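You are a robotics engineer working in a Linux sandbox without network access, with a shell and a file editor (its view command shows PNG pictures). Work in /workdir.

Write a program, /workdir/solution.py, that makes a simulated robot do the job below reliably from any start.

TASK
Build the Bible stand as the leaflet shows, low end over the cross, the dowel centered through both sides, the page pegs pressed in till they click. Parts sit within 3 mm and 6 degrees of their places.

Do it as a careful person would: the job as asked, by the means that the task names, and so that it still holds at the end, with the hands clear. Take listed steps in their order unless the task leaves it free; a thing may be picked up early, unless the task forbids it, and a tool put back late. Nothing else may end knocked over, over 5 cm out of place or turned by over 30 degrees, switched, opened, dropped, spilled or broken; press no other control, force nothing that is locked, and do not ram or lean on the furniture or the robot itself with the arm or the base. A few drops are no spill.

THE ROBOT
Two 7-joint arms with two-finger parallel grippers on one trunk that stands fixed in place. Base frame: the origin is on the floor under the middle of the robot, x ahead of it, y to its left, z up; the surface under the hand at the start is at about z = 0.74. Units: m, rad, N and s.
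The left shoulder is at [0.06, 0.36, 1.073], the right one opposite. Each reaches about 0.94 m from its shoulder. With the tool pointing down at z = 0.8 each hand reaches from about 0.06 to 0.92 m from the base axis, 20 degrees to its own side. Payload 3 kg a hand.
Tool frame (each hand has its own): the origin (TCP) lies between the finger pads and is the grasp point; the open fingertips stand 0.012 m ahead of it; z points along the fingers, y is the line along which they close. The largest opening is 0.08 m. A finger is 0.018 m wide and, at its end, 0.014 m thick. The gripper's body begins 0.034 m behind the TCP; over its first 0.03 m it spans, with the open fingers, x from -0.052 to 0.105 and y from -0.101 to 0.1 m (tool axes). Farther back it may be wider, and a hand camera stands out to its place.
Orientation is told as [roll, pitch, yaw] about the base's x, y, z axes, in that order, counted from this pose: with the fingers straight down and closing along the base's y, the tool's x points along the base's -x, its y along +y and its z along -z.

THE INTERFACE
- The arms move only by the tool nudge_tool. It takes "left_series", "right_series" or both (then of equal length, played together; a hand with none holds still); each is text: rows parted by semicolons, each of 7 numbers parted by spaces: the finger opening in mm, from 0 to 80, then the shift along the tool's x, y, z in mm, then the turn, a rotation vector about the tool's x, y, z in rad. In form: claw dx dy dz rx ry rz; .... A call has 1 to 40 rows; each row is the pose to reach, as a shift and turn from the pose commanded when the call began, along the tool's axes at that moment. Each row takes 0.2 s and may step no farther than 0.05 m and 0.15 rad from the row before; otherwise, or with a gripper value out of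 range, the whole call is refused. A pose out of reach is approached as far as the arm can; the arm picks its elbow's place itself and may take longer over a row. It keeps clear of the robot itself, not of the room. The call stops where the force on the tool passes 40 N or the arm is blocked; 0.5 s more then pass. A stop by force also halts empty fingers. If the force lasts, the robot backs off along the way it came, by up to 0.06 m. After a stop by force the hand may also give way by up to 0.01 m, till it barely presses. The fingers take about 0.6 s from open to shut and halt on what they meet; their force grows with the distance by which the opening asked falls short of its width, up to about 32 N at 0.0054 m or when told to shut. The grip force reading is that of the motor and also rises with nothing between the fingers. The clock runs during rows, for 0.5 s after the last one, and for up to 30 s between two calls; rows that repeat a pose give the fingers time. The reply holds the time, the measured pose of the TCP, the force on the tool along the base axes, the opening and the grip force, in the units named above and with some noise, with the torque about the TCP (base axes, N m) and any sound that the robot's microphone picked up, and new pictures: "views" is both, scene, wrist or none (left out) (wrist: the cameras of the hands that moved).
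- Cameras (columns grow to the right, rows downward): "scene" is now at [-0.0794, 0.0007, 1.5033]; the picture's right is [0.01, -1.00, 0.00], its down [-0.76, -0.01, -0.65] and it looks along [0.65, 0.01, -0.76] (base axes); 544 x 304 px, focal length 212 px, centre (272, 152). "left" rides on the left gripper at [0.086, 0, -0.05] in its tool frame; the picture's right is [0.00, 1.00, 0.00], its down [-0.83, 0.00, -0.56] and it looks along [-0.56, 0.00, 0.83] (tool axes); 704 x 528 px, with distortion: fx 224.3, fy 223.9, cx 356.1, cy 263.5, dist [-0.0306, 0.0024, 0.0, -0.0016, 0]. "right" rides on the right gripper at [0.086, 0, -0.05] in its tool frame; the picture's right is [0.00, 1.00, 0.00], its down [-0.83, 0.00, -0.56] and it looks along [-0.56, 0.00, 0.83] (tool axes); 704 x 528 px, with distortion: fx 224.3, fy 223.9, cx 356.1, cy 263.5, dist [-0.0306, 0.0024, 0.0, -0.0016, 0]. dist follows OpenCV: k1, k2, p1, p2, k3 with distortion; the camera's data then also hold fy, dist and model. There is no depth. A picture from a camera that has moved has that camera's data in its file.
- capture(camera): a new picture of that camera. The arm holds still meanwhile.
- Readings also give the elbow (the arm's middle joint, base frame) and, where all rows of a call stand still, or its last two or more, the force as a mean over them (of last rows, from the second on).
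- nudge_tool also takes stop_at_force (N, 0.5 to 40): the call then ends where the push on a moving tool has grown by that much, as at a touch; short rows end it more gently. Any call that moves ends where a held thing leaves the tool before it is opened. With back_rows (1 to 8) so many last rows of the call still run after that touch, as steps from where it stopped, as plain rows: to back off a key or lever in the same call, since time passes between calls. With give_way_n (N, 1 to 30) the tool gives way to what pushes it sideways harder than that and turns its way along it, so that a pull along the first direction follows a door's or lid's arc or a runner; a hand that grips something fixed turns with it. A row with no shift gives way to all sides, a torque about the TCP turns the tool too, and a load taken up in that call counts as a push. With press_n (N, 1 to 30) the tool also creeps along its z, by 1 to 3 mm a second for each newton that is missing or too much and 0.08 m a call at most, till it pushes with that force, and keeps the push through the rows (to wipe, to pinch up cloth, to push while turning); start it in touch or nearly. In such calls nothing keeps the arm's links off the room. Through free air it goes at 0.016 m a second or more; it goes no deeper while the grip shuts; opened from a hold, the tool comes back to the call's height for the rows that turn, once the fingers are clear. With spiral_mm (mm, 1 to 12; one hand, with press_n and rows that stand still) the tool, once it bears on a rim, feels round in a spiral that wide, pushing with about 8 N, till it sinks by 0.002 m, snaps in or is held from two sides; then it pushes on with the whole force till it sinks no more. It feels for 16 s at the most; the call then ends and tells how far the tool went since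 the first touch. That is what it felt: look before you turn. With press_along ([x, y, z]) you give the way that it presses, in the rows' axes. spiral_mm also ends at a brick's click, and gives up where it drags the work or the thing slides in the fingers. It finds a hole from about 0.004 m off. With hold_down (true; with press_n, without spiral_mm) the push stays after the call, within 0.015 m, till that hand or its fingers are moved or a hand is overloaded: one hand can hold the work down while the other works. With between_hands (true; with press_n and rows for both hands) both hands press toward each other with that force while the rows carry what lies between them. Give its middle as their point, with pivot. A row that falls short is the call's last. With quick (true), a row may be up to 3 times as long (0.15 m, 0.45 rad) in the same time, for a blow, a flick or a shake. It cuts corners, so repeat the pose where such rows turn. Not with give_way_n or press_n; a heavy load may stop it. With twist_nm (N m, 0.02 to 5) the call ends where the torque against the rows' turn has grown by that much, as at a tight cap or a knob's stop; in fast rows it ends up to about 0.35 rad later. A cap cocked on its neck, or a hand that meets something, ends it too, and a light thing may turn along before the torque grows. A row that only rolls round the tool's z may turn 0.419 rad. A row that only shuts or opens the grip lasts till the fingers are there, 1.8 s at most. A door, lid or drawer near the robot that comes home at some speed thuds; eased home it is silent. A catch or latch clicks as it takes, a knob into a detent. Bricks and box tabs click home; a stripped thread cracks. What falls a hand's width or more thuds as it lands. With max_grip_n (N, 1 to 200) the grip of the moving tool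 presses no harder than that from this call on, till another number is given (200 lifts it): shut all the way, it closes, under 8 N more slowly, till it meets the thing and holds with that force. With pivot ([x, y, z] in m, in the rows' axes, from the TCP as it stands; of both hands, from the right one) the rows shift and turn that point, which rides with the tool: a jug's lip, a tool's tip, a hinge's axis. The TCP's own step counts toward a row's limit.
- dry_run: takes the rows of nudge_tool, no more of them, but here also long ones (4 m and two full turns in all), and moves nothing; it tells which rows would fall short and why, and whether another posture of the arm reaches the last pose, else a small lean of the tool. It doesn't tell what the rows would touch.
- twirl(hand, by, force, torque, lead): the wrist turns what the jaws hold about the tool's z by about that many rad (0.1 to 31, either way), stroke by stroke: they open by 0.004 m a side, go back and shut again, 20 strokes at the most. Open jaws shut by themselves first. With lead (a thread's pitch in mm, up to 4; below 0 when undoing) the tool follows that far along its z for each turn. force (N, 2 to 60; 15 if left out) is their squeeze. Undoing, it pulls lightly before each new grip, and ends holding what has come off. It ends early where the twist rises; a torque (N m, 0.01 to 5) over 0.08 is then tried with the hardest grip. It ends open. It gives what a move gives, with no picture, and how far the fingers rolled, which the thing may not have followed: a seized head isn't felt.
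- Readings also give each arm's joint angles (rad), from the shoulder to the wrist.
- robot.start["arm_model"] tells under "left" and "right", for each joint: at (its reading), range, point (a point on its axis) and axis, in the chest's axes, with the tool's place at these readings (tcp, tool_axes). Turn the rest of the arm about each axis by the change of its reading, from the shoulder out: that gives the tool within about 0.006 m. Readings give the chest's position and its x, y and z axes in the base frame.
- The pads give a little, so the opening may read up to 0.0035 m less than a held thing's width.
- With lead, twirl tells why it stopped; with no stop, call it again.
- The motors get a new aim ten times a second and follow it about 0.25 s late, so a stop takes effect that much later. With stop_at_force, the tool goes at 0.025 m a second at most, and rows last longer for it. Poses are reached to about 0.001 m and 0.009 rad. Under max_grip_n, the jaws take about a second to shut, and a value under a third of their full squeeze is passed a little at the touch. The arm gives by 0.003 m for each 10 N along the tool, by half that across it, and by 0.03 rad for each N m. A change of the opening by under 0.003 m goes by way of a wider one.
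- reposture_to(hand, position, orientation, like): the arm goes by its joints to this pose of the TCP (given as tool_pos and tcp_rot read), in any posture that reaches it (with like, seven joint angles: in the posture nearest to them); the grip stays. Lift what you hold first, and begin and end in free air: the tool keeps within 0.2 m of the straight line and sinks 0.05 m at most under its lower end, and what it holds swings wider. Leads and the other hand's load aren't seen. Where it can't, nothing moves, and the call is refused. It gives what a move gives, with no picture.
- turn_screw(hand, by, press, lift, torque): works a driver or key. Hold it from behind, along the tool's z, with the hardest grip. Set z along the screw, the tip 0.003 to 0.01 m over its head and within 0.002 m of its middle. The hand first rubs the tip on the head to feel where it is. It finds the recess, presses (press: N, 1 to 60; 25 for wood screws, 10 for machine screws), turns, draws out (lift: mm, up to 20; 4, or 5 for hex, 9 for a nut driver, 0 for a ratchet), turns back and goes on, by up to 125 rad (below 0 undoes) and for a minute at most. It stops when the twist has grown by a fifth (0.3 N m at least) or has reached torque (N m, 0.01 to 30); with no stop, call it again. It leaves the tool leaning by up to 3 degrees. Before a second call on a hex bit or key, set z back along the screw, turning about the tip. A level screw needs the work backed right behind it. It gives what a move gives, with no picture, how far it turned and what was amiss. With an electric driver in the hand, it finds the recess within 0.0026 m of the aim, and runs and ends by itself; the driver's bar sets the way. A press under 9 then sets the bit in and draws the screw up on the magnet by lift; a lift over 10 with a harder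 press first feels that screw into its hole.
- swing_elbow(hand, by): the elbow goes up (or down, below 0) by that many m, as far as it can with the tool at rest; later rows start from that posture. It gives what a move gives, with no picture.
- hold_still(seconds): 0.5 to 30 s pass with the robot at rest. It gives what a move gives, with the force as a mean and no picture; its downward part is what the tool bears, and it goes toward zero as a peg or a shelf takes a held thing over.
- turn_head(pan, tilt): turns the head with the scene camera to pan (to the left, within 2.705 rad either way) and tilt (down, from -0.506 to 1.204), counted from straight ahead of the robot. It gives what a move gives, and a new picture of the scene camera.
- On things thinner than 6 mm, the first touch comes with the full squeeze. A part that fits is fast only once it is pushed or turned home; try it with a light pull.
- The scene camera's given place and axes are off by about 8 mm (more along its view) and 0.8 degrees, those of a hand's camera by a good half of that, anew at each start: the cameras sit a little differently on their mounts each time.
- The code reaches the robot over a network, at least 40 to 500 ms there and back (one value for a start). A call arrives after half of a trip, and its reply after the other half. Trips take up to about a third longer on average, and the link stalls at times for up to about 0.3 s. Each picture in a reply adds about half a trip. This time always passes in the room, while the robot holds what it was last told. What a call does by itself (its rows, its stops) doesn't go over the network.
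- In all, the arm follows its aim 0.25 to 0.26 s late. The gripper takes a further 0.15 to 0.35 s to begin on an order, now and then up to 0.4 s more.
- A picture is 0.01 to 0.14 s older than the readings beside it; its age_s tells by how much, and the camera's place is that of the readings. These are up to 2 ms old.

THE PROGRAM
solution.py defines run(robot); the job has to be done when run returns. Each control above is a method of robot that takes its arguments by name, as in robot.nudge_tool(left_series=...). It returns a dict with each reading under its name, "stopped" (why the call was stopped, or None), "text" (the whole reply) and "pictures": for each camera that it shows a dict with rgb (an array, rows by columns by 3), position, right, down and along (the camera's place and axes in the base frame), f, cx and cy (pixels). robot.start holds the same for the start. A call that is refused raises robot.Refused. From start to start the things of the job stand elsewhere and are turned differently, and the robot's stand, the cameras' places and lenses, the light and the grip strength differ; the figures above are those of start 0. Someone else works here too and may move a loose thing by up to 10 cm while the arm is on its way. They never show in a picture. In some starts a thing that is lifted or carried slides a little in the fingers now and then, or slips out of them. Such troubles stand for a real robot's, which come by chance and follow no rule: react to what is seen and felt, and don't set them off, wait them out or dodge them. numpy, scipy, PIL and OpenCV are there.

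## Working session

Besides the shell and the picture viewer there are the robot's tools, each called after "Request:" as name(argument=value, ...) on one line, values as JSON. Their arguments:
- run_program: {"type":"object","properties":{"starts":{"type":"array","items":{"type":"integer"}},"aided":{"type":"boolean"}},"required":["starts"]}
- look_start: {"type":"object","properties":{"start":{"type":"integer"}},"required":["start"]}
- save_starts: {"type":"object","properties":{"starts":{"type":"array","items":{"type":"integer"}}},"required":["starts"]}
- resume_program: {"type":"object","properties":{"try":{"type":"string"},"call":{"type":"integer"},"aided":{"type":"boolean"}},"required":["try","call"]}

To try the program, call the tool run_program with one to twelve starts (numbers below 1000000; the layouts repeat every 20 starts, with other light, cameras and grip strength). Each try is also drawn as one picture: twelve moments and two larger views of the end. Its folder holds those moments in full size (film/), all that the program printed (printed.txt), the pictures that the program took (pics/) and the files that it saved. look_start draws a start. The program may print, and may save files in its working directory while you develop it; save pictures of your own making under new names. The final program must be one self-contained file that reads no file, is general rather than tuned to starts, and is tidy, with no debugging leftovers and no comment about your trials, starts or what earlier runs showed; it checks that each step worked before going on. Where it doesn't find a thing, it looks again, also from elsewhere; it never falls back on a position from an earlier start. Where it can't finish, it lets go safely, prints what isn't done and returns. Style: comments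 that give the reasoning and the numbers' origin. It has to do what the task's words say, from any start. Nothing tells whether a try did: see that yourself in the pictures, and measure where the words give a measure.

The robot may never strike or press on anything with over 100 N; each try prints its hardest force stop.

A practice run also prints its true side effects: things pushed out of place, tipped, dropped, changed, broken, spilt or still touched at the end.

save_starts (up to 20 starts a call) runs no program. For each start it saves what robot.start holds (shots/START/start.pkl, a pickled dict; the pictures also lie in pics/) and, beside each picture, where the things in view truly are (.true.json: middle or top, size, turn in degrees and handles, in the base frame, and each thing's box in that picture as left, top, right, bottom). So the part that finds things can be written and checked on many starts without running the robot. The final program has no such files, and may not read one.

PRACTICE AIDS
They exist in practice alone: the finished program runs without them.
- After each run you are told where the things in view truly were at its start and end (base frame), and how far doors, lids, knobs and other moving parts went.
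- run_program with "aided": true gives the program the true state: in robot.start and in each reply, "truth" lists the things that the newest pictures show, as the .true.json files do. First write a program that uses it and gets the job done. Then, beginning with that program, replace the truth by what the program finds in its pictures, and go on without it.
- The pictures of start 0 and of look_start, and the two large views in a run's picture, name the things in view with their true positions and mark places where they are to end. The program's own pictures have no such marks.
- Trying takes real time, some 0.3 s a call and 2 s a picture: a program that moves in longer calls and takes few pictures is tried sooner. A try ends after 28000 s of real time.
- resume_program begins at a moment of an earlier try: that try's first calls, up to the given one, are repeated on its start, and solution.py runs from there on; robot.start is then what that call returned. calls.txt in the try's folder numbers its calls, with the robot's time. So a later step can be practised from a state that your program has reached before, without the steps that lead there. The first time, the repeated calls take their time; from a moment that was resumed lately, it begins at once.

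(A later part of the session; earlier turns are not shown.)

```bash
cd /workdir; cat src/h_task*
```

```text
# --------------------------------------------------------------------------
# The job.
# --------------------------------------------------------------------------

# Where the left camera looks over the table from (x, y, z, yaw, elevation); mirrored for the right.
SURVEY = [(0.38, 0.26, 1.10, 0, 75), (0.48, 0.42, 1.02, -75, 55), (0.57, 0.24, 1.06, -90, 85),
          (0.31, 0.22, 1.00, -25, 52), (0.40, 0.04, 1.01, 0, 68), (0.54, -0.02, 1.03, 55, 62),
          (0.34, 0.12, 1.04, 35, 80)]
# Where the free left camera watches a part go in from, in mm from the plinth; mirrored for the right.
BESIDE, IN_FRONT = (-165, 250, 190), (-250, 60, 175)
# If a part does not enter twice, the cameras are taken to be off, and it is tried 1 mm to each side.
NUDGES = [shift(x * MM, y * MM) for x, y in ((0, 0), (0, 0), (0, 1), (0, -1), (1, 0), (-1, 0))]


def gates(shape):
    """The heights over its seat, in mm, at which a part first meets something, and where its lowest end is."""
    if shape is SIDE:
        return [TAB], -TAB
    if shape is PEG:
        return [PIN], -PIN
    # A bar's legs reach the side's upper tooth first, then the roofs of its notches do.
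    tooth = NOTCH_DEPTH + 0.6 * (shape.thickness / 2 + 1)
    return [tooth + LAP, tooth], LAP - shape.height


class Job:
    def __init__(self, robot):
        self.robot, self.world = robot, World()
        self.arms = self.left, self.right = Arm(robot, "left"), Arm(robot, "right")
        self.left.other, self.right.other = self.right, self.left
        self.seat = SEATS[0]        # the one being worked on

    # ---- Looking

    def survey(self):
        """Finds all parts and which of them sit in their seats. For a missing one it looks again, from farther out and in."""
        world, views = self.world, {arm: [] for arm in self.arms}
        for outward in (0, 0.11, -0.07):
            for arm in self.arms:
                arm.opening = 80
                for x, y, z, yaw, elevation in SURVEY:
                    arm.move(eye_pose(np.array([x, (y + outward) * arm.sign, z]), yaw * arm.sign * DEG, elevation * DEG), exact=False)
                    views[arm].append(arm.capture())
                arm.park()
                if not world.parts:
                    arm.remount(calibrate(views[arm]), views[arm])
            both = views[self.left] + views[self.right]
            if not outward:
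                world.review(both)
            world.find_all(both)
            if not any(map(world.missing, KIT)):
                break
        if not world.plinth:
            raise Trouble("the plinth is not to be seen")
        # The parts' known sizes then take the cameras' errors from 1 mm down to 0.3 mm.
        for _ in range(2):
            for arm in self.arms:
                arm.remount(arm.mount @ world.camera_error(views[arm], world.parts, 1.0), views[arm])
            for part in world.parts:
                world.refit(part, both, 1)
        world.assign_seats()

    def lookout(self, watcher, spot):
        """The tool's pose for a look at the stand. Leaning back by over 22 degrees, the wrist would come straight and flip."""
        eye, target = apply(self.world.plinth.pose, np.array([spot, (0, 0, 55)]) * [MM, watcher.sign * MM, MM])
        # Nearer to its shoulder, the elbow would reach its stop; lower, its own hand would hide the other.
        eye = np.maximum(eye, [min(0.36, 0.2 + 0.7 * abs(eye[1])), -1, watcher.other.tool[2, 3] + 0.05])
        return eye_pose(eye, heading(target - eye), LENS_ELEVATION - 22 * DEG)

    def watch(self, arm):
        """Finds the stand, and what this hand holds, in its own picture and in the other hand's."""
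        watcher, views = arm.other, []
        watcher.opening = 80
        # The watcher stays where it leaves this hand 45 mm of room all the way down.
        for outward in range(50 * min(arm.hindered, 3), 200, 20):
            stay = self.lookout(watcher, BESIDE + outward * Y)
            if all(hand(stay, 80).gap(hand(shift(z=z) @ arm.tool, 20)) > 45 * MM for z in (0, -0.06)):
                break
        for goal in [self.lookout(watcher, IN_FRONT)] * (self.seat.shape is DOWEL) + [stay]:
            if apart(watcher.tool, goal)[0] > 45 * MM:
                watcher.move(goal, exact=False)
                watcher.raise_elbow()
            views.append(watcher.capture())
        views.append(arm.capture())
        self.world.see_stand(views)
        if arm.part:
            self.world.see_held(arm, views)
        return views

    # ---- Taking and carrying

    def take(self, plan, parts, arms):
        """Closes a hand on one of the parts, after a look at it from 9 and from 3 cm."""
        if not parts:
            raise Trouble(f"no {plan.seat.shape.name} is to be seen")
        for arm in self.arms:
            arm.park()
        part, arm, grasp, place = plan.pick(parts, arms)
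        part.pose, arm.opening = place, grasp.opening
        arm.travel(way_in(part.pose @ grasp.tool)[0])
        views = [arm.capture()]
        self.world.see_resting(part, views)
        arm.move(way_in(part.pose @ grasp.tool)[1])
        self.world.see_resting(part, views + [arm.capture()])
        self.grab(arm, part, grasp)
        return arm

    def grab(self, arm, part, grasp):
        tool = part.pose @ grasp.tool
        arm.settle(tool @ shift(z=-BACK), way=tool[:3, 2], tolerance=0.6 * MM)
        if not arm.slide(tool[:3, 3] - arm.tool[:3, 3], 4 * MM, 3):
            arm.settle(tool, way=0 * Z, tolerance=0.55 * MM)
        if apart(arm.tool, tool)[0] > 2.5 * MM:
            raise Trouble(f"the fingers do not get to the {part.shape.name}")
        arm.fingers(0)
        # The pads give by up to 3.5 mm, and a part held aslant may come straight.
        if not 0.85 * grasp.width - 3 < arm.width < 1.1 * grasp.width + 2:
            arm.fingers(max(grasp.opening, arm.width + 6))
            raise Trouble(f"the fingers missed the {part.shape.name}")
        arm.hold(part, inv(grasp.held))

    def lift(self, arm):
        """Out of a holder or a seat. The heaviest part weighs 1 N, the plinth 4 N; one stop may be a push that ends."""
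        if all(arm.slide(0.03 * Z, 6 * MM, 4) for _ in range(2)):
            name = arm.part.shape.name
            arm.release()
            raise Trouble(f"the {name} is caught")

    def carry(self, arm, goal):
        """No higher than the way needs, so that a part that slips does not fall far."""
        def crowding(tool):
            bodies = hand(tool, arm.width), Part(arm.part.shape, tool @ arm.grip)
            return sum(self.world.crowding(body, 12, [arm.part]) for body in bodies)

        allowed = min(crowding(goal), 5) + 0.5
        for height in np.arange(TABLE + 0.04, TABLE + 0.35, 0.02):
            if all(crowding(tool) < allowed for tool in path([raised(arm.tool, height), raised(goal, height)], 15 * MM)):
                break
        arm.move(raised(arm.tool, height), raised(goal, height), goal)

    def hand_over(self, giver, plan):
        """The other hand takes the part in the air, by a grasp that suits the seat."""
        taker, part, held = giver.other, giver.part, inv(giver.grip)
        option = plan.handover(giver, part, held, giver.width, ask=True)[1]
        if option is None:
            raise Trouble(f"the {part.shape.name} cannot be set in as it is held")
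        grasp, symmetry = option
        place, = plan.meeting(giver, part, held, symmetry @ grasp.held, ask=True)[1]
        self.carry(giver, place @ held)
        giver.hold(part, giver.grip @ symmetry)
        taker.opening, views = grasp.opening, [giver.capture()]
        for back in (0.09, BACK):
            taker.move(part.pose @ grasp.held @ shift(z=-back))
            views.append(taker.capture())
            self.world.see_held(giver, views, spread(3, 1.5, 3, 12, 3, 2))
        self.grab(taker, part, grasp)
        giver.release()
        giver.back_off(0.07)
        giver.park()
        return taker

    def fetch(self, plan):
        """Gets a part for the seat into a hand, held so that it can go in."""
        arm = self.take(plan, self.world.loose(plan.seat.shape), self.arms)
        self.lift(arm)
        for last in (False, True):
            option = plan.landing(arm, arm.part, inv(arm.grip), arm.width, ask=True)[1]
            if option:
                arm.hold(arm.part, arm.grip @ inv(option[0]))
                return arm
            if not last:
                arm = self.hand_over(arm, plan)
        raise Trouble(f"the {arm.name} hand does not get to the seat of the {plan.seat.name}")

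    def put_down(self, arm):
        """Lays the held part on a free spot of the table. Its pose in the fingers may be in doubt, so it feels its way down."""
        self.lift(arm)
        part = arm.part

        def costs(tool):
            yield arm.strain(tool, 100) + 10 * apart(tool, arm.tool)[0]
            yield self.world.crowding(Part(part.shape, tool @ arm.grip), 30, [part])
            yield self.world.crowding(hand(tool, arm.width + 10), 30, [part])
            yield 0 if arm.reaches(tool) else np.inf

        foot = np.r_[part.middle()[:2], part.points()[:, 2].min() - 5 * MM]
        option = cheapest(zip(shift(*spot) @ turn(Z, yaw * DEG) @ shift(*-foot) @ arm.tool
                              for spot in self.world.spots for yaw in both_ways(45, 90)), costs)[1]
        if option:
            self.carry(arm, shift(z=0.05) @ option[0])
        arm.slide(Z * (TABLE - 3 * MM - part.points()[:, 2].min()), 2 * MM, 2)
        arm.release()

    def clear_hands(self):
        """Wherever a step broke off: nothing stays in the hands, and they leave the table."""
        for arm in sorted(self.arms, key=lambda arm: -arm.opening):
            if arm.part and self.world.engaged(arm.part, self.seat):
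                arm.release()
            elif arm.part:
                self.put_down(arm)
            if arm.opening < 80:
                arm.back_off()
            arm.park()

    # ---- Setting in

    def set_in(self, arm, plan):
        """Lowers the held part into its seat, lining it up anew 2 mm before each thing it could meet."""
        world, seat, part = self.world, plan.seat, arm.part
        heights, tip = gates(part.shape)

        def tool(height, nudge=np.eye(4)):
            return world.place_of(seat) @ nudge @ shift(z=height * MM) @ inv(arm.grip)

        self.carry(arm, tool(heights[0] + 24))
        self.watch(arm)
        for nudge in NUDGES:
            if plan.landing(arm, part, inv(arm.grip), arm.width)[1] is None:
                raise Trouble(f"the {part.shape.name} has slid too far in the fingers")
            start = min(world.offset(part, seat)[2] + 2.5, heights[0] + 2)
            stops = [start] + [height + 2 for height in heights if height + 6 < start] + [-4]
            for above, below in zip(stops, stops[1:]):
                arm.settle(tool(above, nudge), apply(arm.grip, tip * MM * Z))
                if arm.slide(Z * (below - world.offset(part, seat)[2]) * MM, 1.5 * MM, 3 if part.shape is PEG else 5):
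                    break
            self.watch(arm)
            # A peg's pin goes in by 2.5 mm before its catch bears.
            if world.offset(part, seat)[2] < (9.2 if part.shape is PEG else 2):
                return
        raise Trouble(f"the {seat.name} does not go in")

    def press(self, arm, seat):
        """Presses a peg ever harder till it clicks. The arm gives 0.3 mm for each N."""
        arm.clicked = False
        for force in (9, 15, 22, 30):
            arm.slide(-Z * (self.world.offset(arm.part, seat)[2] + 3 + 0.3 * force) * MM, 1 * MM, force)
            if arm.clicked:
                return
        raise Trouble(f"the {seat.name} does not click")

    def push(self, arm, seat, end):
        """Moves the held dowel along the holes' line till its middle is `end` mm from the stand's."""
        world, dowel, nudges = self.world, arm.part, iter(NUDGES)

        def tool(y, nudge=np.eye(4)):
            return world.place_of(seat) @ nudge @ shift(z=y * MM) @ inv(arm.grip)

        for _ in range(4 + len(NUDGES)):
            self.watch(arm)
            at, way = world.offset(dowel, seat)[2], world.place_of(seat)[:3, 2]
            if abs(at - end) < (2.5 if end else 1):
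                return
            # The plinth slides at 2 N, so a missed hole may not be felt: the tip goes in by 7 mm, then comes a look.
            face = next((y for y in (-SLOT_Y - 94.5, SLOT_Y - 94.5) if at < y + 4 < end), None)
            if face is not None:
                arm.settle(tool(face - 2.5, next(nudges, NUDGES[0])), apply(arm.grip, 80 * MM * Z), way, 0.5 * MM)
                at, goal = world.offset(dowel, seat)[2], face + 7.5
            else:
                goal = min(end, at + 60)
            # In a hole, a hand that did not give way would bind it.
            arm.slide(way * (goal - at) * MM, (4 if face is None else 1.5) * MM, 5, give_way_n=1)
        raise Trouble("the dowel does not go into its hole")

    def thread(self, plan):
        """The dowel is held by its tail for the first hole, then taken anew between the sides, nearer to its tip."""
        world, seat, arm = self.world, plan.seat, self.right
        dowel = next((part for part in world.loose(DOWEL) if world.engaged(part, seat)), None)
        if dowel is None:
            dowel = self.fetch(plan).part
            self.carry(arm, world.place_of(seat) @ shift(z=(-SLOT_Y - 110) * MM) @ inv(arm.grip))
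        elif world.offset(dowel, seat)[2] < HALF_WAY - 3:
            self.take(plan, [dowel], [arm])
        if arm.part:
            self.push(arm, seat, HALF_WAY)
        for _ in range(4):
            if arm.part:
                arm.release()
                arm.back_off(BACK)
            # Let go in one hole, it sags by 7 degrees.
            views, hole = self.watch(arm), world.place_of(seat) @ shift(z=-SLOT_Y * MM)
            world.locate([dowel], views, hole, spread(0.5, 0.5, 2, 0.5, 0.5), spread(0.5, 0.5, 2, 2, 5))
            dowel.pose, at = dowel.twin(hole), world.offset(dowel, seat)[2]
            # The hand's body and its camera, one on each side of the right side, leave it the stretch from y = -30 to -4.
            end = at + np.clip(-at, -26, 26)
            grasp = Grasp(0, hand_pose((-17 - (end - at) / 2 - at) * MM * Z, pitch=-90 * DEG) @ shift(z=-GROOVE), 10, 12)
            arm.opening = grasp.opening
            if apart(arm.tool, dowel.pose @ grasp.held)[0] > 0.07:
                arm.travel(way_in(dowel.pose @ grasp.held)[0])
            self.grab(arm, dowel, grasp)
            self.push(arm, seat, end)
            if not end:
                return arm
        raise Trouble("the dowel does not come to the middle")

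    def mount(self, seat):
        world, plan, self.seat = self.world, Plan(self.world, seat), seat
        if seat.shape is DOWEL:
            arm = self.thread(plan)
        else:
            arm = self.fetch(plan)
            self.set_in(arm, plan)
        if seat.shape is PEG:
            self.press(arm, seat)
        part = arm.part
        arm.release()
        arm.back_off()
        # Let go, it must be seen in its seat, which leaves it little play but along its way in.
        part.pose = world.place_of(seat)
        views = self.watch(arm)
        part.pose = world.place_of(seat)
        world.locate([part], views, part.pose, spread(0.5, 0.5, 2, 0.5, 0.8, 0.4))
        if not world.sits(part, seat):
            raise Trouble(f"the {seat.name} does not sit")
        part.pose, part.seat = world.place_of(seat), seat

    def build(self):
        """After any trouble, and at the end, the whole table is looked over anew; the work goes on from what is seen."""
        troubles = []
        for _ in range(14):
            try:
                self.clear_hands()
                if troubles.count(self.seat) > 4:
                    break
                self.survey()
                if not self.world.empty_seats():
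                    print("The stand is built.")
                    return
                for seat in self.world.empty_seats():
                    self.mount(seat)
            except (Trouble, self.robot.Refused) as trouble:
                print(f"At the {self.seat.name}: {trouble}.")
                troubles.append(self.seat)
        print("Not done: " + (", ".join(seat.name for seat in self.world.empty_seats()) or "the last check") + ".")


def run(robot):
    Job(robot).build()
```

```bash
cd /workdir; cat dev/hook.py dev/build.sh dev/ed.py dev/tr.sh
```

```text
# ======================= dev instrumentation =======================
import pickle, time, traceback, sys, glob, builtins
np.set_printoptions(suppress=True,linewidth=220,precision=2)
class Dev: cost={}; w0=time.time(); n=0; t=0; calls=0; save=True; last_truth=[]; truth={}; job=None; log=None; sups=[]; on_call=None; dry=0
def log(*a):
    if Dev.log is None: Dev.log=open('log.txt','w')
    builtins.print(*a,file=Dev.log,flush=True)
def print(*a,**k): log('>>>',*a); builtins.print('#%d'%Dev.calls,*a)
def _note_truth(r):
    tr=r.get('truth')
    if isinstance(tr,dict): tr=tr.get('things',[]) if 'things' in tr else [t for v in tr.values() for t in (v['things'] if isinstance(v,dict) else v)]
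    Dev.last_truth=tr or Dev.last_truth
class Spy:
    def __init__(s,r): s.r=r; s.start=r.start; s.Refused=r.Refused; _note_truth(r.start)
    def __getattr__(s,name):
        def f(**kw):
            if Dev.on_call: kw=Dev.on_call(name,kw) or kw
            w0=time.time(); t0=Dev.t; r=getattr(s.r,name)(**kw); c=Dev.cost.setdefault(name,[0,0,0]); c[0]+=1; c[1]+=time.time()-w0; c[2]+=r.get('t',t0)-t0; Dev.t=r.get('t',Dev.t); _note_truth(r)
            Dev.calls+=name!='dry_run' or DRY_COUNTS
            extra=[l for l in (r.get('text') or '').split('\n') if l and not l.startswith(('t:','left_','right_','chest','head','left joints','right joints','every row'))]
            extra=[l.replace('the force on the tool changed by as much as was asked; the commanded pose now lies on the row\'s line, as far along as the tool got','touch') for l in extra]
            if name!='capture' and extra: log('      #%d t=%.1f'%(Dev.calls,Dev.t),name[:3],' | '.join(extra)[:260])
            Dev.reply=r
            return r
        return f
DRY_COUNTS=True
def _fmt(T): return '%s %s'%(T[:3,3]*1e3,np.degrees(Rotation.from_matrix(T[:3,:3]).as_euler('xyz')))
def wrapm(cls,name,after=None,before=None):
    old=getattr(cls,name)
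    def new(self,*a,**k):
        b=before(self,*a,**k) if before else None
        r=old(self,*a,**k)
        if after: after(self,r,b,*a,**k)
        return r
    setattr(cls,name,new)
def _F(a): return np.array(Dev.reply.get(a.name+'_mean force') or Dev.reply.get(a.name+'_wrist_force') or [0,0,0])
def _settled(self,r,b,goal,tip=(0,0,0),*a,**k):
    log('    settle #%d calls=%d miss'%(Dev.calls,Dev.calls-b),(apply(self.tool,tip)-apply(goal,tip))*1e3,untwist(inv(goal)@self.tool)[3:]*1e3)
wrapm(Arm,'settle',_settled,lambda *a,**k:Dev.calls)
wrapm(Arm,'slide',lambda self,r,b,v,*a,**k:log('    slide #%d'%Dev.calls,self.name,'asked',np.array(v)*1e3,'went',(self.tool[:3,3]-b)*1e3,'stop',r,'F',_F(self),'w %.1f'%self.width),lambda self,*a,**k:self.tool[:3,3].copy())
wrapm(Arm,'fingers',lambda self,r,b,o,*a,**k:log('    fingers #%d'%Dev.calls,self.name,'%.0f'%o,'w %.1f'%self.width,'F',_F(self)))
wrapm(Arm,'move',lambda self,r,b,*g,**k:self.part and len(g)>1 and log('    carried #%d'%Dev.calls,self.name,'at %.2f'%g[0][2,3]))
def _parts(job): return [(p.shape.name,p.pose,p.seat and p.seat.name,[a.name for a in job.arms if a.part is p]) for p in job.world.parts]
def _captured(self,v,b):
    Dev.n+=1; v.n=Dev.n; v.hand=self.name; v.truth=Dev.last_truth
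    if Dev.save:
        d=dict(png=cv2.imencode('.png',v.rgb)[1],nominal=v.nominal,eye=v.eye,blockers=v.blockers,focal=v.focal,centre=v.centre,dist=v.dist,hand=self.name,
               tools={a.name:a.tool for a in (self,self.other)},widths={a.name:a.width for a in (self,self.other)},call=Dev.calls,truth=Dev.last_truth,parts=_parts(Dev.job))
        pickle.dump(d,open('v_%03d.pkl'%Dev.n,'wb'))
wrapm(Arm,'capture',_captured)
wrapm(World,'fit',lambda self,fit,b,*a,**k:Dev.sups.append('%.2f'%fit.support))
_loc=World.locate
def _locate(self,group,views,*a,**k):
    Dev.sups=[]; ids=[v.n for v in views]; head='  locate #%d %s+%d v%s'%(Dev.calls,group[0].shape.name,len(group)-1,ids if len(ids)<5 else 'many')
    try: fit=_loc(self,group,views,*a,**k)
    except Trouble: log(head,'FAILED',Dev.sups); raise
    seat=Dev.job.seat
    log(head,'sup','/'.join(Dev.sups),'n %d x'%fit.count,fit.x[:3]*1e3,np.degrees(fit.x[3:6]),*(('seat',_fmt(inv(self.place_of(seat))@group[0].pose)) if group[0].shape is seat.shape else ('at',_fmt(group[0].pose)))); return fit
World.locate=_locate
def _picked(self,r,b,*a,**k):
    part,arm,g,place=r; T=place@g.tool
    log('  pick %.1fs'%(time.process_time()-b),arm.name,part.shape.name,'tcp',T[:3,3]*1e3,'ypr',np.degrees(hand_angles(T)),'held at',g.held[:3,3]*1e3,'cost %.1f open %.0f'%(g.cost,g.opening),'crowd %.1f'%self.world.crowding(hand(T,g.opening),4,[part]))
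wrapm(Plan,'pick',_picked,lambda *a,**k:time.process_time())
for _n in ('hand_over','put_down'): wrapm(Job,_n,None,lambda self,*a,_n=_n,**k:print(_n))
wrapm(World,'refit',lambda self,r,b,part,*a,**k:setattr(part,'sup',r))
wrapm(World,'review',lambda self,r,b,views:log('  review',[(p.shape.name,'%.2f'%p.sup,p in self.parts) for p in b if hasattr(p,'sup')]),lambda self,views:self.stand() if self.plinth else [])
def _found(self,r,b,views):
    Dev.views=views; log('  find_all v%d-%d %.0fs missing'%(min(v.n for v in views),max(v.n for v in views),time.process_time()-b),{s.name:self.missing(s) for s in KIT if self.missing(s)})
wrapm(World,'find_all',_found,lambda *a:time.process_time())
TN={'stand plinth':PLINTH,'sloped stand side':SIDE,'notched rail':RAIL,'book ledge':LEDGE,'long dowel':DOWEL,'page peg':PEG}
def _surveyed(self,r,b):
    w=self.world; tr={(t['name'],tuple(t['centre'])):t for v in Dev.views for t in v.truth if t['name'] in TN and 'centre' in t}; worst=0
    for p in w.parts:
        c=[(np.linalg.norm(p.middle()-t['centre'])*1e3,t['tilt']) for t in tr.values() if TN[t['name']] is p.shape]; e=min(c) if c else (-1,-1); worst=max(worst,e[0])
        log('   ',p.shape.name,'sup %.2f'%getattr(p,'sup',0),_fmt(p.pose),'truth err %.1f tilt %s'%e,*((p.seat.name,_fmt(inv(w.place_of(p.seat))@p.twin(w.place_of(p.seat)))) if p.seat else ()))
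    if worst>2.5: print('SURVEY ERROR %.1f'%worst)
    Dev.final=list(tr.values())
wrapm(Job,'survey',_surveyed)
def verdict():
    T=getattr(Dev,'final',[]); pl=[t for t in T if t['name']=='stand plinth']
    if not pl: return 'no truth'
    F=shift(*pl[0]['centre'][:2],PLINTH_TOP)@Dev.job.world.plinth.pose@shift(*-Dev.job.world.plinth.pose[:3,:3].T@Dev.job.world.plinth.pose[:3,3]); out=[]
    for s in SEATS:
        c=[np.linalg.norm(apply(F@s.pose,s.shape.middle)-t['centre'])*1e3 for t in T if TN[t['name']] is s.shape]; out.append(min(c) if c else 99)
    return ('GOOD ' if max(out)<2.6 else 'BAD ')+' '.join('%.1f'%x for x in out)
def save_state(job,tag):
    pickle.dump(dict(parts=_parts(job),clutter=job.world.clutter,spots=job.world.spots,calls=Dev.calls,n=Dev.n,arms={a.name:dict(opening=a.opening,mount=a.mount,offsets=a.offsets,grip=a.grip) for a in job.arms}),open('state_%04d.pkl'%Dev.calls,'wb'))
    log('== %s  (call %d, t=%.0f) wall %.0f cpu %.0f'%(tag,Dev.calls,Dev.t,time.time()-Dev.w0,time.process_time()))
wrapm(Job,'mount',None,lambda self,seat:save_state(self,seat.name))
wrapm(Job,'survey',None,lambda self:save_state(self,'survey'))
def load_state(job,f):
    d=pickle.load(open(f,'rb')); SH={s.name:s for s in KIT}; ST={s.name:s for s in SEATS}
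    job.world.parts=[Part(SH[n],T) for n,T,s,h in d['parts']]; job.world.clutter=d['clutter']; job.world.spots=d['spots']; Dev.calls=d['calls']; Dev.n=d['n']
    for p,q in zip(job.world.parts,d['parts']): p.seat=ST.get(q[2])
    for a in job.arms: a.__dict__.update(d['arms'][a.name])
RESUME=[]; SKIP_SURVEY=False; STOP_AT=None
def _stop(self,seat):
    if seat.name==STOP_AT: raise SystemError('stop')
wrapm(Job,'mount',None,_stop)
def run(robot):
    job=Dev.job=Job(Spy(robot))
    try:
        if robot.start['t']>1:
            import re
            def when(r): return float(re.search(r'call %d, t=(\d+)'%r[2],open('/workdir/runs/%03d_start%d/log.txt'%r[:2]).read())[1])
            r=min(RESUME,key=lambda r:abs(when(r)-robot.start['t'])); log('resumed',r)
            load_state(job,'/workdir/runs/%03d_start%d/state_%04d.pkl'%r)
            if SKIP_SURVEY:
                def once(): del job.survey
                job.survey=once
        job.build()
    except Exception: traceback.print_exc(file=sys.stdout,limit=-3)
    print(verdict(),'t=%.0f wall %.0f cpu %.0f pics %d'%(Dev.t,time.time()-Dev.w0,time.process_time(),Dev.n))
#!/bin/bash
cd /workdir; cat src/[a-z]_*.py "$@" > solution.py; python3 -m py_compile solution.py && wc -l solution.py
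def sub(name, old, new, count=1):
    import glob
    p, = glob.glob('/workdir/src/%s_*.py' % name) if len(name) == 1 else [name]
    s = open(p).read()
    assert s.count(old) == count, (p, s.count(old), old[:80])
    open(p, 'w').write(s.replace(old, new))
def between(name, start, end, new):
    import glob
    p, = glob.glob('/workdir/src/%s_*.py' % name) if len(name) == 1 else [name]
    s = open(p).read(); assert s.count(start) == 1, (s.count(start), start)
    i = s.index(start); j = s.index(end, i + 1)
    open(p, 'w').write(s[:i] + new + s[j:])
#!/bin/bash
# tr.sh rundir [lines before] [width]
grep -v "truth err" $1/log.txt | sed 's/ *| *stops so far: [0-9]*, the hardest at [0-9]* N//; s/stops so far: [0-9]*, the hardest at [0-9]* N *|* *//; s/ (1 is at the shoulder)//; s/approached as far as the arm can: //; s/; the commanded pose is now the measured one//; s/ (the readings are from after the stop)//' | grep -v " \(nud\|dry\|rep\) *$" | grep -B${2:-7} ">>> \(At\|SURVEY\)" | cut -c1-${3:-200}
```

```bash
cd /workdir; cat dev/dv.py | head -80; dev/tr.sh runs/019_start14 9 220 | head -120
```

```text
import sys,glob,pickle,json
sys.path.insert(0,'/workdir/dev')
from vis0 import save,mont,rectify
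for f in sorted(glob.glob('/workdir/src/[a-y]_*.py')): exec(compile(open(f).read(),f,'exec'))
np.set_printoptions(suppress=True,linewidth=200,precision=2)
M0={'left':twist(np.array([3.4,-4.3,-5.9,-0.6,-1.3,7.3])*1e-3),'right':twist(np.array([0.6,-1.1,-6.7,-9.2,0.6,0.0])*1e-3)}
def toolT(st,h): return pose(st[h+'_tool_pos'],Rotation.from_euler('xyz',st[h+'_tcp_rot']).as_matrix())@DOWN
def givenT(d):
    u,_,vt=np.linalg.svd(np.array([d['right'],d['down'],d['along']]).T); return pose(d['position'],u@vt)
def oldsnaps(run,mode='given'):
    out=[]
    for f in sorted(glob.glob(run+'/snap_*.pkl')):
        r=pickle.load(open(f,'rb')); (h,d),=r['pictures'].items(); st=r['state']
        bl=np.concatenate([placed(np.delete(hand_blocks(st[k+'_gripper_width']*1000),[3,4] if k==h else [],0),toolT(st,k)) for k in ('left','right')])
        v=View(d,givenT(d),np.eye(4),bl); v.st=st; v.hand=h; v.off=v.nominal[:3,3]-(toolT(st,h)@LENS)[:3,3]; v.tag=f[-20:]
        out.append(v)
    for v in out:
        v.nominal=shift(*-np.mean([u.off for u in out if u.hand==v.hand],0))@v.nominal; v.eye=v.nominal@M0[v.hand]
    return out
def draw(fit,sc=3,pad=25,only=None):
    ims={}; k=0; box={}
    for s in fit.sights:
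        n=len(s.uv); v=s.view
        if id(v) not in ims: ims[id(v)]=cv2.resize((255*(np.clip(v.image,0,255)/255)**.75).astype(np.uint8),None,fx=sc,fy=sc,interpolation=cv2.INTER_CUBIC); box[id(v)]=[]
        im=ims[id(v)]; box[id(v)]+=list(s.uv)
        for uv,w in zip(s.uv,fit.weight[k:k+n] if hasattr(fit,'weight') else np.zeros(n)):
            cv2.circle(im,tuple(np.rint(((uv+.5)*sc-.5)*16).astype(int)),20,(0,255,0) if w>.4 else (255,0,255),-1,cv2.LINE_AA,4)
        k+=n
    out=[]
    for i,im in ims.items():
        if not box[i]: continue
        b=np.array(box[i]); lo=np.maximum(b.min(0)-pad,0).astype(int)*sc; hi=(b.max(0)+pad).astype(int)*sc
        out.append(im[lo[1]:hi[1],lo[0]:hi[0]][::-1,::-1])
    return out
def label_offsets(f,shape=None,bysign=False,minw=3):
    rows={}; k=0
    for s in f.sights:
        n=len(s.uv)
        if shape is None or s.shape is shape:
            M=inv(s.eye(f.x))@s.place(f.x); uv=s.view.pixels(apply(M,s.point))
            J=np.array([((s.view.pixels(apply(M,s.point+1e-4*e))-uv)*s.normal).sum(1)*10 for e in np.eye(3)]).T
            q=f.quality[k:k+n]*np.exp(-.5*(f.place[k:k+n]/1.5)**2); i=q.argmax(1); r=np.arange(n)
            for l,j,m,w,p in zip(s.label,J,f.place[k:k+n][r,i],q[r,i],s.point):
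                rows.setdefault(str(l)+(('+' if p[1]>0 else '-') if bysign else ''),[]).append((j,m,w,p))
        k+=n
    for l,v in rows.items():
        J=np.array([a[0] for a in v]); m=np.array([a[1] for a in v]); w0=w=np.array([a[2] for a in v])
        if w.sum()<minw: continue
        for _ in range(5):
            H=(J.T*w)@J+np.eye(3)*1.0; d=np.linalg.solve(H,J.T@(w*m)); w=w0*np.exp(-.5*((m-J@d)/.7)**2)
        print('  %-12s n=%4d w=%.2f at'%(l,len(v),w0.mean()),np.mean([a[3] for a in v],0)*1e3,'off',d,'sd',np.sqrt(np.diag(np.linalg.inv(H))))
def loadv(f,mount=None):
    d=pickle.load(open(f,'rb')); rgb=cv2.imdecode(d['png'],1)
    v=View(dict(rgb=rgb,f=d['focal'][0],fy=d['focal'][1],cx=d['centre'][0]+.5,cy=d['centre'][1]+.5,dist=d['dist']),d['nominal'],inv(d['nominal'])@d['eye'] if mount is None else mount[d['hand']],d['blockers'])
    v.d=d; v.hand=d['hand']; v.n=int(f[-7:-4]); return v
def rundir(r): return r if '/' in str(r) else glob.glob('/workdir/runs/%03d_*'%int(r))[0]
def views(run,ids=None,mount=None):
    run=rundir(run)
    return [loadv(f,mount) for f in (sorted(glob.glob(run+'/v_*.pkl')) if ids is None else [run+'/v_%03d.pkl'%i for i in ids])]
SH={s.name:s for s in (PLINTH,SIDE,RAIL,LEDGE,DOWEL,PEG)}
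def vparts(v):
    out=[]
    for n,T,m,h in v.d['parts']:
        p=Part(SH[n],T); p.seat={s.name:s for s in SEATS}.get(m); p.held=h; out.append(p)
    return out
def bright(rgb,g=.7): return (255*(rgb/255.)**g).astype(np.uint8)
def overlay(v,parts=None,sc=2):
    im=cv2.resize(bright(v.rgb),None,fx=sc,fy=sc,interpolation=cv2.INTER_CUBIC); parts=vparts(v) if parts is None else parts
    for p in parts:
        s=Sight(v,p.shape,lambda x:p.pose,np.concatenate([np.zeros((0,6,4))]+[q.blocks() for q in parts if q is not p])); s.measure(np.zeros(1),2)
        for uv in s.uv: cv2.circle(im,tuple(np.rint(((uv+.5)*sc-.5)*16).astype(int)),12,(0,255,255),-1,cv2.LINE_AA,4)
    return im[::-1,::-1]
def rect(v,T,xr,yr,s=12,grid=5,g=.5):
    xs=np.arange(xr[0]*s,xr[1]*s)/s; ys=np.arange(yr[1]*s,yr[0]*s,-1)/s
    P=apply(T,np.stack(np.broadcast_arrays(xs[None,:],ys[:,None],0),-1)*MM)
    im=bright(cv2.remap(v.rgb,v.project(P).astype(np.float32),None,cv2.INTER_CUBIC),g); ov=im.copy()
    for x in range(int(np.ceil(xr[0]/grid))*grid,int(xr[1]),grid):
        X_=int((x-xr[0])*s); cv2.line(ov,(X_,0),(X_,im.shape[0]),(0,255,255),1); [cv2.putText(k,str(x),(X_+2,12),0,0.4,(255,0,0),1) for k in (im,ov)]
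    for y in range(int(np.ceil(yr[0]/grid))*grid,int(yr[1]),grid):
        Y_=int((yr[1]-y)*s); cv2.line(ov,(0,Y_),(im.shape[1],Y_),(0,255,255),1); [cv2.putText(k,str(y),(2,Y_-2),0,0.4,(255,0,0),1) for k in (im,ov)]
  locate #352 peg+0 v[109, 110] sup 0.73/0.72 n 110 x [ 0.06  0.17 -0.04] [0.   0.   0.12] seat [-143.79 -116.02  -84.22] [-16.89  89.09 147.11]
    settle #353 calls=1 miss [0.41 0.13 0.25] [-0.25  0.79  2.91]
      #354 t=707.6 nud stopped in row 9 (right hand): the force on the tool passed its limit at 40 N
    slide #354 right asked [ 19.95  -4.77 -21.79] went [ 18.6  -5.6 -21.8] stop True F [-1.  -0.6  1.6] w 27.2
    fingers #355 right 0 w 10.7 F [-0.08 -0.06 -0.04]
    slide #356 right asked [ 0.  0. 30.] went [-0.5  0.3 29.7] stop False F [ 0.28  0.14 -0.17] w 10.7
      #357 t=711.8 dry right hand would fall short: row 21 (row 21: the arm would meet the other arm; short by 0.004 m and 0.0 rad; another posture of the arm reaches the last pose)
      #359 t=719.8 nud right hand out of reach, row 33 (row 33: the arm would meet the other arm; short by 0.003 m and 0.052 rad)
      #360 t=720.6 nud right hand out of reach, row 1 (row 1: the arm would meet the other arm; short by 0.005 m and 0.07 rad)
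>>> At the left peg: the right arm does not reach where it should.
--
      #383 t=767.5 nud right hand out of reach, row 2 (row 2: joint 5, 6 at its end; short by 0.009 m and 0.052 rad)
      #385 t=768.7 nud right hand out of reach, row 1 (row 1: joint 5, 6 at its end; short by 0.008 m and 0.087 rad)
      #387 t=770.1 nud right hand out of reach, row 1 (row 1: joint 5, 6 at its end; short by 0.019 m and 0.087 rad)
      #389 t=771.3 nud right hand out of reach, row 1 (row 1: joint 5, 6 at its end; short by 0.016 m and 0.087 rad)
      #391 t=772.4 nud right hand out of reach, row 1 (row 1: joint 5, 6 at its end; short by 0.01 m and 0.07 rad)
      #393 t=773.6 nud right hand out of reach, row 1 (row 1: joint 5, 6 at its end; short by 0.003 m and 0.07 rad)
      #395 t=775.3 nud right hand out of reach, row 3 (row 3: joint 5, 6 at its end; short by 0.035 m and 0.07 rad)
  review [('plinth', '0.76', True), ('side', '0.74', True), ('side', '0.71', True), ('rail', '0.81', True), ('rail', '0.73', True), ('rail', '0.81', True), ('dowel', '0.64', True), ('ledge', '0.65', True), ('peg', '0.61'
  find_all v111-124 9s missing {}
>>> SURVEY ERROR 7.8
== left peg  (call 395, t=775) wall 1334 cpu 176
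      #396 t=797.7 nud right hand out of reach, row 3 (row 3: joint 5, 6 at its end; short by 0.035 m and 0.07 rad)
>>> At the left peg: there is no room to take a peg.
--
      #419 t=828.6 nud right hand out of reach, row 1 (row 1: joint 5, 6 at its end; short by 0.016 m and 0.087 rad)
      #421 t=829.8 nud right hand out of reach, row 1 (row 1: joint 5, 6 at its end; short by 0.017 m and 0.087 rad)
      #423 t=831.0 nud right hand out of reach, row 1 (row 1: joint 5, 6 at its end; short by 0.011 m and 0.07 rad)
      #425 t=832.3 nud right hand out of reach, row 1 (row 1: joint 5, 6 at its end; short by 0.002 m and 0.052 rad)
      #427 t=834.0 nud right hand out of reach, row 3 (row 3: joint 5, 6 at its end; short by 0.035 m and 0.07 rad)
  review [('plinth', '0.78', True), ('side', '0.76', True), ('side', '0.71', True), ('rail', '0.83', True), ('rail', '0.75', True), ('rail', '0.81', True), ('dowel', '0.55', True), ('ledge', '0.66', True), ('peg', '0.63'
  find_all v125-138 9s missing {}
== left peg  (call 427, t=834) wall 1433 cpu 196
      #428 t=854.4 nud right hand out of reach, row 3 (row 3: joint 5, 6 at its end; short by 0.04 m and 0.07 rad)
>>> At the left peg: there is no room to take a peg.
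--
      #447 t=882.8 nud right hand out of reach, row 1 (row 1: joint 5, 6 at its end; short by 0.007 m and 0.052 rad)
      #449 t=884.0 nud right hand out of reach, row 1 (row 1: joint 5, 6 at its end; short by 0.007 m and 0.07 rad)
      #451 t=885.2 nud right hand out of reach, row 1 (row 1: joint 5, 6 at its end; short by 0.015 m and 0.087 rad)
      #453 t=886.6 nud right hand out of reach, row 1 (row 1: joint 5, 6 at its end; short by 0.012 m and 0.07 rad)
      #455 t=887.8 nud right hand out of reach, row 1 (row 1: joint 5, 6 at its end; short by 0.008 m and 0.052 rad)
      #457 t=889.0 nud right hand out of reach, row 1 (row 1: joint 5, 6 at its end; short by 0.004 m and 0.087 rad)
      #459 t=890.8 nud right hand out of reach, row 3 (row 3: joint 5, 6 at its end; short by 0.031 m and 0.052 rad)
  review [('plinth', '0.79', True), ('side', '0.75', True), ('side', '0.71', True), ('rail', '0.84', True), ('rail', '0.78', True), ('rail', '0.83', True), ('dowel', '0.54', True), ('ledge', '0.67', True), ('peg', '0.63'
  find_all v139-152 11s missing {}
>>> SURVEY ERROR 2.8
== left peg  (call 459, t=891) wall 1573 cpu 221
      #460 t=916.2 nud right hand out of reach, row 3 (row 3: joint 5, 6 at its end; short by 0.042 m and 0.07 rad)
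      #461 t=916.2 dry right hand would fall short: row 3, 4, 5, 6, 7, 8, 9, 10, 11, 12, 13, 14, 15, 16 (row 3: joint 5, 6 at its end; short by 0.032 m and 0.07 rad; another posture of the arm reaches the last pose)
      #462 t=916.2 dry right hand would fall short: row 3, 4, 5, 6, 7, 8, 9, 10, 11, 12, 13, 14, 15, 16 (row 3: joint 5, 6 at its end; short by 0.032 m and 0.07 rad; another posture of the arm reaches the last pose)
  pick 0.2s left peg tcp [405.5   12.5  752.75] ypr [14.29  3.07 -0.28] held at [-6.5  0.  12. ] cost 19.5 open 28 crowd 11.7
  locate #465 peg+0 v[153] sup 0.62/0.82 n 64 x [ 3.15  0.82 -0.01] [-0.    0.    0.44] seat [-74.81 -59.77 -83.04] [-174.74   86.91 -162.83]
      #466 t=923.3 nud stopped in row 4 (left hand): the force on the tool passed its limit at 40 N
>>> At the left peg: the left arm was stopped: stopped in row 4 (left hand): the force on the tool passed its limit at 40 N.
--
      #487 t=957.8 nud right hand out of reach, row 2 (row 2: joint 5, 6 at its end; short by 0.014 m and 0.105 rad)
      #489 t=959.0 nud right hand out of reach, row 1 (row 1: joint 5, 6 at its end; short by 0.007 m and 0.087 rad)
      #491 t=960.2 nud right hand out of reach, row 1 (row 1: joint 5, 6 at its end; short by 0.019 m and 0.087 rad)
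      #493 t=961.4 nud right hand out of reach, row 1 (row 1: joint 5, 6 at its end; short by 0.018 m and 0.087 rad)
      #495 t=962.7 nud right hand out of reach, row 1 (row 1: joint 5, 6 at its end; short by 0.008 m and 0.052 rad)
      #497 t=963.9 nud right hand out of reach, row 1 (row 1: joint 5, 6 at its end; short by 0.005 m and 0.087 rad)
      #499 t=965.5 nud right hand out of reach, row 3 (row 3: joint 5, 6 at its end; short by 0.042 m and 0.07 rad)
  review [('plinth', '0.77', True), ('side', '0.75', True), ('side', '0.70', True), ('rail', '0.82', True), ('rail', '0.78', True), ('rail', '0.83', True), ('dowel', '0.58', True), ('ledge', '0.66', True), ('peg', '0.64'
  find_all v154-167 19s missing {}
>>> SURVEY ERROR 2.6
== left peg  (call 499, t=966) wall 1709 cpu 251
      #500 t=995.8 nud right hand out of reach, row 3 (row 3: joint 5, 6 at its end; short by 0.042 m and 0.07 rad)
      #501 t=995.8 dry right hand would fall short: row 3, 4, 5, 6, 7, 8, 9, 10, 11, 12, 13, 14, 15, 16 (row 3: joint 5, 6 at its end; short by 0.039 m and 0.07 rad; another posture of the arm reaches the last pose)
      #502 t=995.8 dry right hand would fall short: row 3, 4, 5, 6, 7, 8, 9, 10, 11, 12, 13, 14, 15, 16 (row 3: joint 5, 6 at its end; short by 0.039 m and 0.07 rad; another posture of the arm reaches the last pose)
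  pick 0.2s left peg tcp [405.68  12.5  752.61] ypr [14.01  3.66 -0.28] held at [-6.5  0.  12. ] cost 19.5 open 28 crowd 14.6
  locate #505 peg+0 v[168] sup 0.52/0.70 n 64 x [ 3.04  0.77 -0.01] [ 0.   -0.    1.37] seat [-74.86 -60.12 -83.06] [-175.66   86.33 -163.15]
      #506 t=1002.9 nud stopped in row 4 (left hand): the force on the tool passed its limit at 40 N
>>> At the left peg: the left arm was stopped: stopped in row 4 (left hand): the force on the tool passed its limit at 40 N.
```

```bash
cd /workdir; for d in runs/019_start*; do echo "=== $d"; cut -c1-130 $d/printed.txt | head -14; done; ls runs/019_start12 | grep -v "^v_" | head -40
```

```text
=== runs/019_start10
#192 At the dowel: the dowel does not go into its hole.
#531 The stand is built.
#531 GOOD 1.0 1.2 0.8 0.9 1.3 0.8 0.6 1.5 1.3 t=918 wall 1586 cpu 162 pics 162
=== runs/019_start11
#435 The stand is built.
#435 GOOD 0.4 0.7 1.1 0.6 0.5 0.7 0.6 1.1 1.2 t=753 wall 1283 cpu 109 pics 131
=== runs/019_start12
#80 At the left side: the side is not where it was.
#81 put_down
#353 At the ledge: the ledge slipped out of the fingers.
#446 At the ledge: no ledge is to be seen.
#536 At the ledge: no ledge is to be seen.
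#626 At the ledge: no ledge is to be seen.
#716 At the ledge: no ledge is to be seen.
#716 Not done: ledge, right peg, left peg.
#716 BAD 0.1 0.1 0.6 1.2 0.4 0.9 305.2 167.1 193.6 t=1641 wall 3222 cpu 941 pics 280
=== runs/019_start13
#286 At the middle rail: the rail is not where it was.
#488 The stand is built.
#488 GOOD 0.4 0.6 1.2 1.0 1.1 0.8 0.5 1.3 1.2 t=796 wall 1536 cpu 185 pics 149
=== runs/019_start14
#360 At the left peg: the right arm does not reach where it should.
#360 put_down
#395 SURVEY ERROR 7.8
#396 At the left peg: there is no room to take a peg.
#428 At the left peg: there is no room to take a peg.
#459 SURVEY ERROR 2.8
#466 At the left peg: the left arm was stopped: stopped in row 4 (left hand): the force on the tool passed its limit at 40 N (the 
#499 SURVEY ERROR 2.6
#506 At the left peg: the left arm was stopped: stopped in row 4 (left hand): the force on the tool passed its limit at 40 N (the 
#509 Not done: left peg.
#509 BAD 0.7 0.3 1.3 0.9 0.4 0.6 1.0 1.4 79.1 t=1010 wall 1744 cpu 251 pics 168
=== runs/019_start15
#75 At the left side: the left arm was stopped: stopped in row 14 (right hand): the held thing left the tool; the commanded pose i
#76 put_down
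#77 At the left side: the side slipped out of the fingers.
#285 At the middle rail: the rail slipped out of the fingers.
#521 The stand is built.
#521 GOOD 0.3 0.7 1.1 0.2 0.4 0.7 0.4 1.1 1.2 t=1038 wall 2257 cpu 408 pics 154
=== runs/019_start16
#324 At the middle rail: the middle rail does not go in.
#325 put_down
#592 The stand is built.
#592 GOOD 0.4 0.4 1.1 0.2 0.5 0.9 0.5 1.1 1.2 t=1023 wall 1735 cpu 154 pics 162
=== runs/019_start17
#264 At the dowel: the dowel does not go into its hole.
#298 SURVEY ERROR 6.7
#570 At the middle rail: the middle rail does not go in.
#571 put_down
#645 At the top rail: the left arm does not reach where it should.
#848 The stand is built.
#848 GOOD 0.3 0.7 1.4 0.7 0.6 1.0 0.3 1.1 1.1 t=1239 wall 2246 cpu 255 pics 230
=== runs/019_start18
#110 hand_over
#110 At the dowel: the dowel cannot be set in as it is held.
#110 put_down
#331 At the middle rail: the rail slipped out of the fingers.
#372 hand_over
#618 The stand is built.
#618 GOOD 0.2 0.2 0.9 0.7 0.7 0.8 0.6 1.3 1.1 t=982 wall 1867 cpu 270 pics 176
=== runs/019_start19
#393 At the left peg: the fingers do not get to the peg.
#494 The stand is built.
#494 GOOD 0.6 0.4 0.6 0.8 1.1 0.7 1.5 1.8 1.9 t=1147 wall 1959 cpu 280 pics 150
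=== runs/019_start8
#45 At the right side: the side slipped out of the fingers.
#97 At the right side: the right hand met something while lining up.
#98 put_down
#195 SURVEY ERROR 7.6
#216 At the right side: the left arm was stopped: stopped in row 17 (right hand): the force on the tool passed its limit at 49 N (
#328 At the right side: the left arm was stopped: stopped in row 17 (left hand): the force on the tool passed its limit at 40 N (t
#421 SURVEY ERROR 276.9
#462 At the right side: the left arm was stopped: stopped in row 17 (left hand): the force on the tool passed its limit at 40 N (t
#465 Not done: right side, left side, dowel, low rail, middle rail, top rail, ledge, right peg, left peg.
#465 BAD 52.1 139.4 205.2 150.6 170.9 199.1 240.5 219.0 290.8 t=916 wall 2292 cpu 694 pics 160
=== runs/019_start9
#272 hand_over
#413 At the left peg: the peg is not where it was.
#469 At the left peg: the peg is not where it was.
#567 The stand is built.
#567 GOOD 0.8 1.2 1.2 1.4 1.1 0.7 1.1 1.7 1.4 t=1171 wall 1959 cpu 237 pics 173
calls.txt
film
film.png
log.txt
pics
printed.txt
solution.py
state_0002.pkl
state_0032.pkl
state_0060.pkl
state_0089.pkl
state_0119.pkl
state_0148.pkl
state_0252.pkl
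state_0281.pkl
state_0308.pkl
state_0340.pkl
state_0356.pkl
state_0446.pkl
state_0536.pkl
state_0626.pkl
state_0716.pkl
```

```bash
cd /workdir; sed -n 80,140p dev/dv.py; cat dev/sv.py; for s in 8 12 13 16 17 18; do echo "=== $s"; grep -B6 "slipped out" runs/019_start$s/log.txt | cut -c1-170; done
```

```text
        Y_=int((yr[1]-y)*s); cv2.line(ov,(0,Y_),(im.shape[1],Y_),(0,255,255),1); [cv2.putText(k,str(y),(2,Y_-2),0,0.4,(255,0,0),1) for k in (im,ov)]
    return cv2.addWeighted(im,.75,ov,.25,0)
def crop(v,x0,y0,x1,y1,sc,ov=False):
    im=overlay(v,sc=sc) if ov else cv2.resize(bright(v.rgb,.6)[::-1,::-1],None,fx=sc,fy=sc,interpolation=cv2.INTER_CUBIC)
    return im[int(y0*sc):int(y1*sc),int(x0*sc):int(x1*sc)]

def vworld(v):
    w=World(); w.parts=vparts(v); return w
def survey(run):
    """first 14 views with the refined mounts, and the parts as first found"""
    run=rundir(run); d=[d for d in (pickle.load(open(f,'rb')) for f in sorted(glob.glob(run+'/state_*.pkl'))) if d['parts']][0]
    V=views(run,range(1,15),{h:a['mount'] for h,a in d['arms'].items()})
    w=World(); w.parts=[Part(SH[n],T) for n,T,s,h in d['parts']]
    return V,w
RUNS=['/workdir/runs/011_start0']+['/workdir/runs/012_start%d'%i for i in range(1,13)]
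def label_image(v,parts,step=2):
    uv=np.stack(np.meshgrid(np.arange(0,704,step),np.arange(0,528,step)),-1); rays=v.rays(uv)@v.eye[:3,:3].T; e=v.eye[:3,3]
    depth=np.full(len(rays),9.); lab=np.full(len(rays),-1)
    for i,p in enumerate(parts):
        B=p.blocks(); start=(B[...,:3]@e+B[...,3]+.0012)[...,None]; rate=B[...,:3]@rays.T; cut=-start/np.where(abs(rate)<1e-12,1e-12,rate)
        en=np.where(rate<0,cut,0).max(1); le=np.where(rate>=0,cut,9).min(1); d=np.where(en<le,en,9).min(0)
        lab[d<depth]=i; depth=np.minimum(d,depth)
    z=e[2]+depth*rays[:,2]
    return lab.reshape(uv.shape[:2]),z.reshape(uv.shape[:2])
def rawsurvey(run):
    run=rundir(run); f='/tmp/cal_%s.pkl'%run.split('/')[-1]; V,w=survey(run)
    try: M=pickle.load(open(f,'rb'))
    except Exception:
        M={h:calibrate([v for v in V if v.hand==h]) for h in ('left','right')}; pickle.dump(M,open(f,'wb'))
    for v in V: v.ref=v.eye; v.eye=v.nominal@M[v.hand]
    return V,w
def perr(part,w):
    from scipy.spatial import cKDTree
    shape=part.shape; P=apply(part.pose,shape.points); c=[p for p in w.parts if p.shape is shape]
    if len(shape.rings):
        A=lambda T:apply(T,[[0,0,shape.points[:,2].min()],[0,0,shape.points[:,2].max()]])
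        return 1e3*min(np.linalg.norm(A(part.pose)-a,axis=1).max() for p in c for a in ([A(p.pose),A(p.pose)[::-1]] if shape is DOWEL else [A(p.pose)]))
    return 1e3*min(np.linalg.norm(P-apply(p.pose@F,shape.points),axis=1).max() for p in c for F in ([np.eye(4),turn(Z,np.pi)] if shape in (RAIL,LEDGE) else [np.eye(4)]))
# sv.py run id,id,... [cols] [scale] [o]
from dv import *
a=sys.argv; V=views(a[1],[int(i) for i in a[2].split(',')]); cols=int(a[3]) if len(a)>3 else 3; sc=float(a[4]) if len(a)>4 else 1
mont([overlay(v,sc=sc) for v in V],cols,'/workdir/dev/a.png') if len(a)>5 else mont([bright(v.rgb)[::-1,::-1] for v in V],cols,'/workdir/dev/a.png',sc)
=== 8
    settle #39 calls=2 miss [-0.69 -0.23  0.31] [ 3.34  2.54 -0.44]
    slide #40 right asked [ 15.49  -4.34 -26.  ] went [ 15.9  -7.  -26.3] stop False F [ 0.04 -0.27 -0.12] w 17.8
    settle #41 calls=1 miss [-0.19 -0.06 -0.1 ] [ 3.34  2.54 -0.44]
    fingers #42 right 0 w 8.8 F [ 0.08 -0.13  0.04]
    slide #43 right asked [ 0.  0. 30.] went [ 0.5  0.4 29.9] stop False F [-0.13 -0.11 -0.08] w 8.0
      #45 t=108.2 nud stopped in row 7 (right hand): the held thing left the tool; the commanded pose is now the measured one
>>> At the right side: the side slipped out of the fingers.
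=== 12
    settle #348 calls=1 miss [ 0.49 -0.14 -0.3 ] [-4.01  0.46  2.58]
    slide #349 left asked [ -0.54   0.02 -29.7 ] went [ -0.8   0.3 -29.9] stop False F [-0.04  0.45  0.07] w 21.9
    settle #349 calls=0 miss [-0.26  0.28 -0.2 ] [-4.01  0.46  2.58]
    fingers #350 left 0 w 12.2 F [0.12 0.16 0.19]
    slide #351 left asked [ 0.  0. 30.] went [ 0.4  0.  29.5] stop False F [ 0.2  -0.1  -0.55] w 11.2
      #353 t=719.9 nud stopped in row 4 (left hand): the held thing left the tool; the commanded pose is now the measured one
>>> At the ledge: the ledge slipped out of the fingers.
=== 13
=== 16
=== 17
=== 18
    settle #327 calls=0 miss [0.4  0.27 0.05] [1.86 4.72 3.09]
      #328 t=534.0 nud stops so far: 3
    fingers #328 right 0 w 8.2 F [-0.19 -0.21 -0.08]
      #329 t=536.2 nud stops so far: 3
    slide #329 right asked [ 0.  0. 30.] went [ 0.1 -0.6 30. ] stop False F [ 0.22 -0.02  0.  ] w 8.2
      #331 t=538.7 nud heard: thud | stops so far: 3 | stopped in row 8 (right hand): the held thing left the tool; the commanded pose is now the measured one
>>> At the middle rail: the rail slipped out of the fingers.
```

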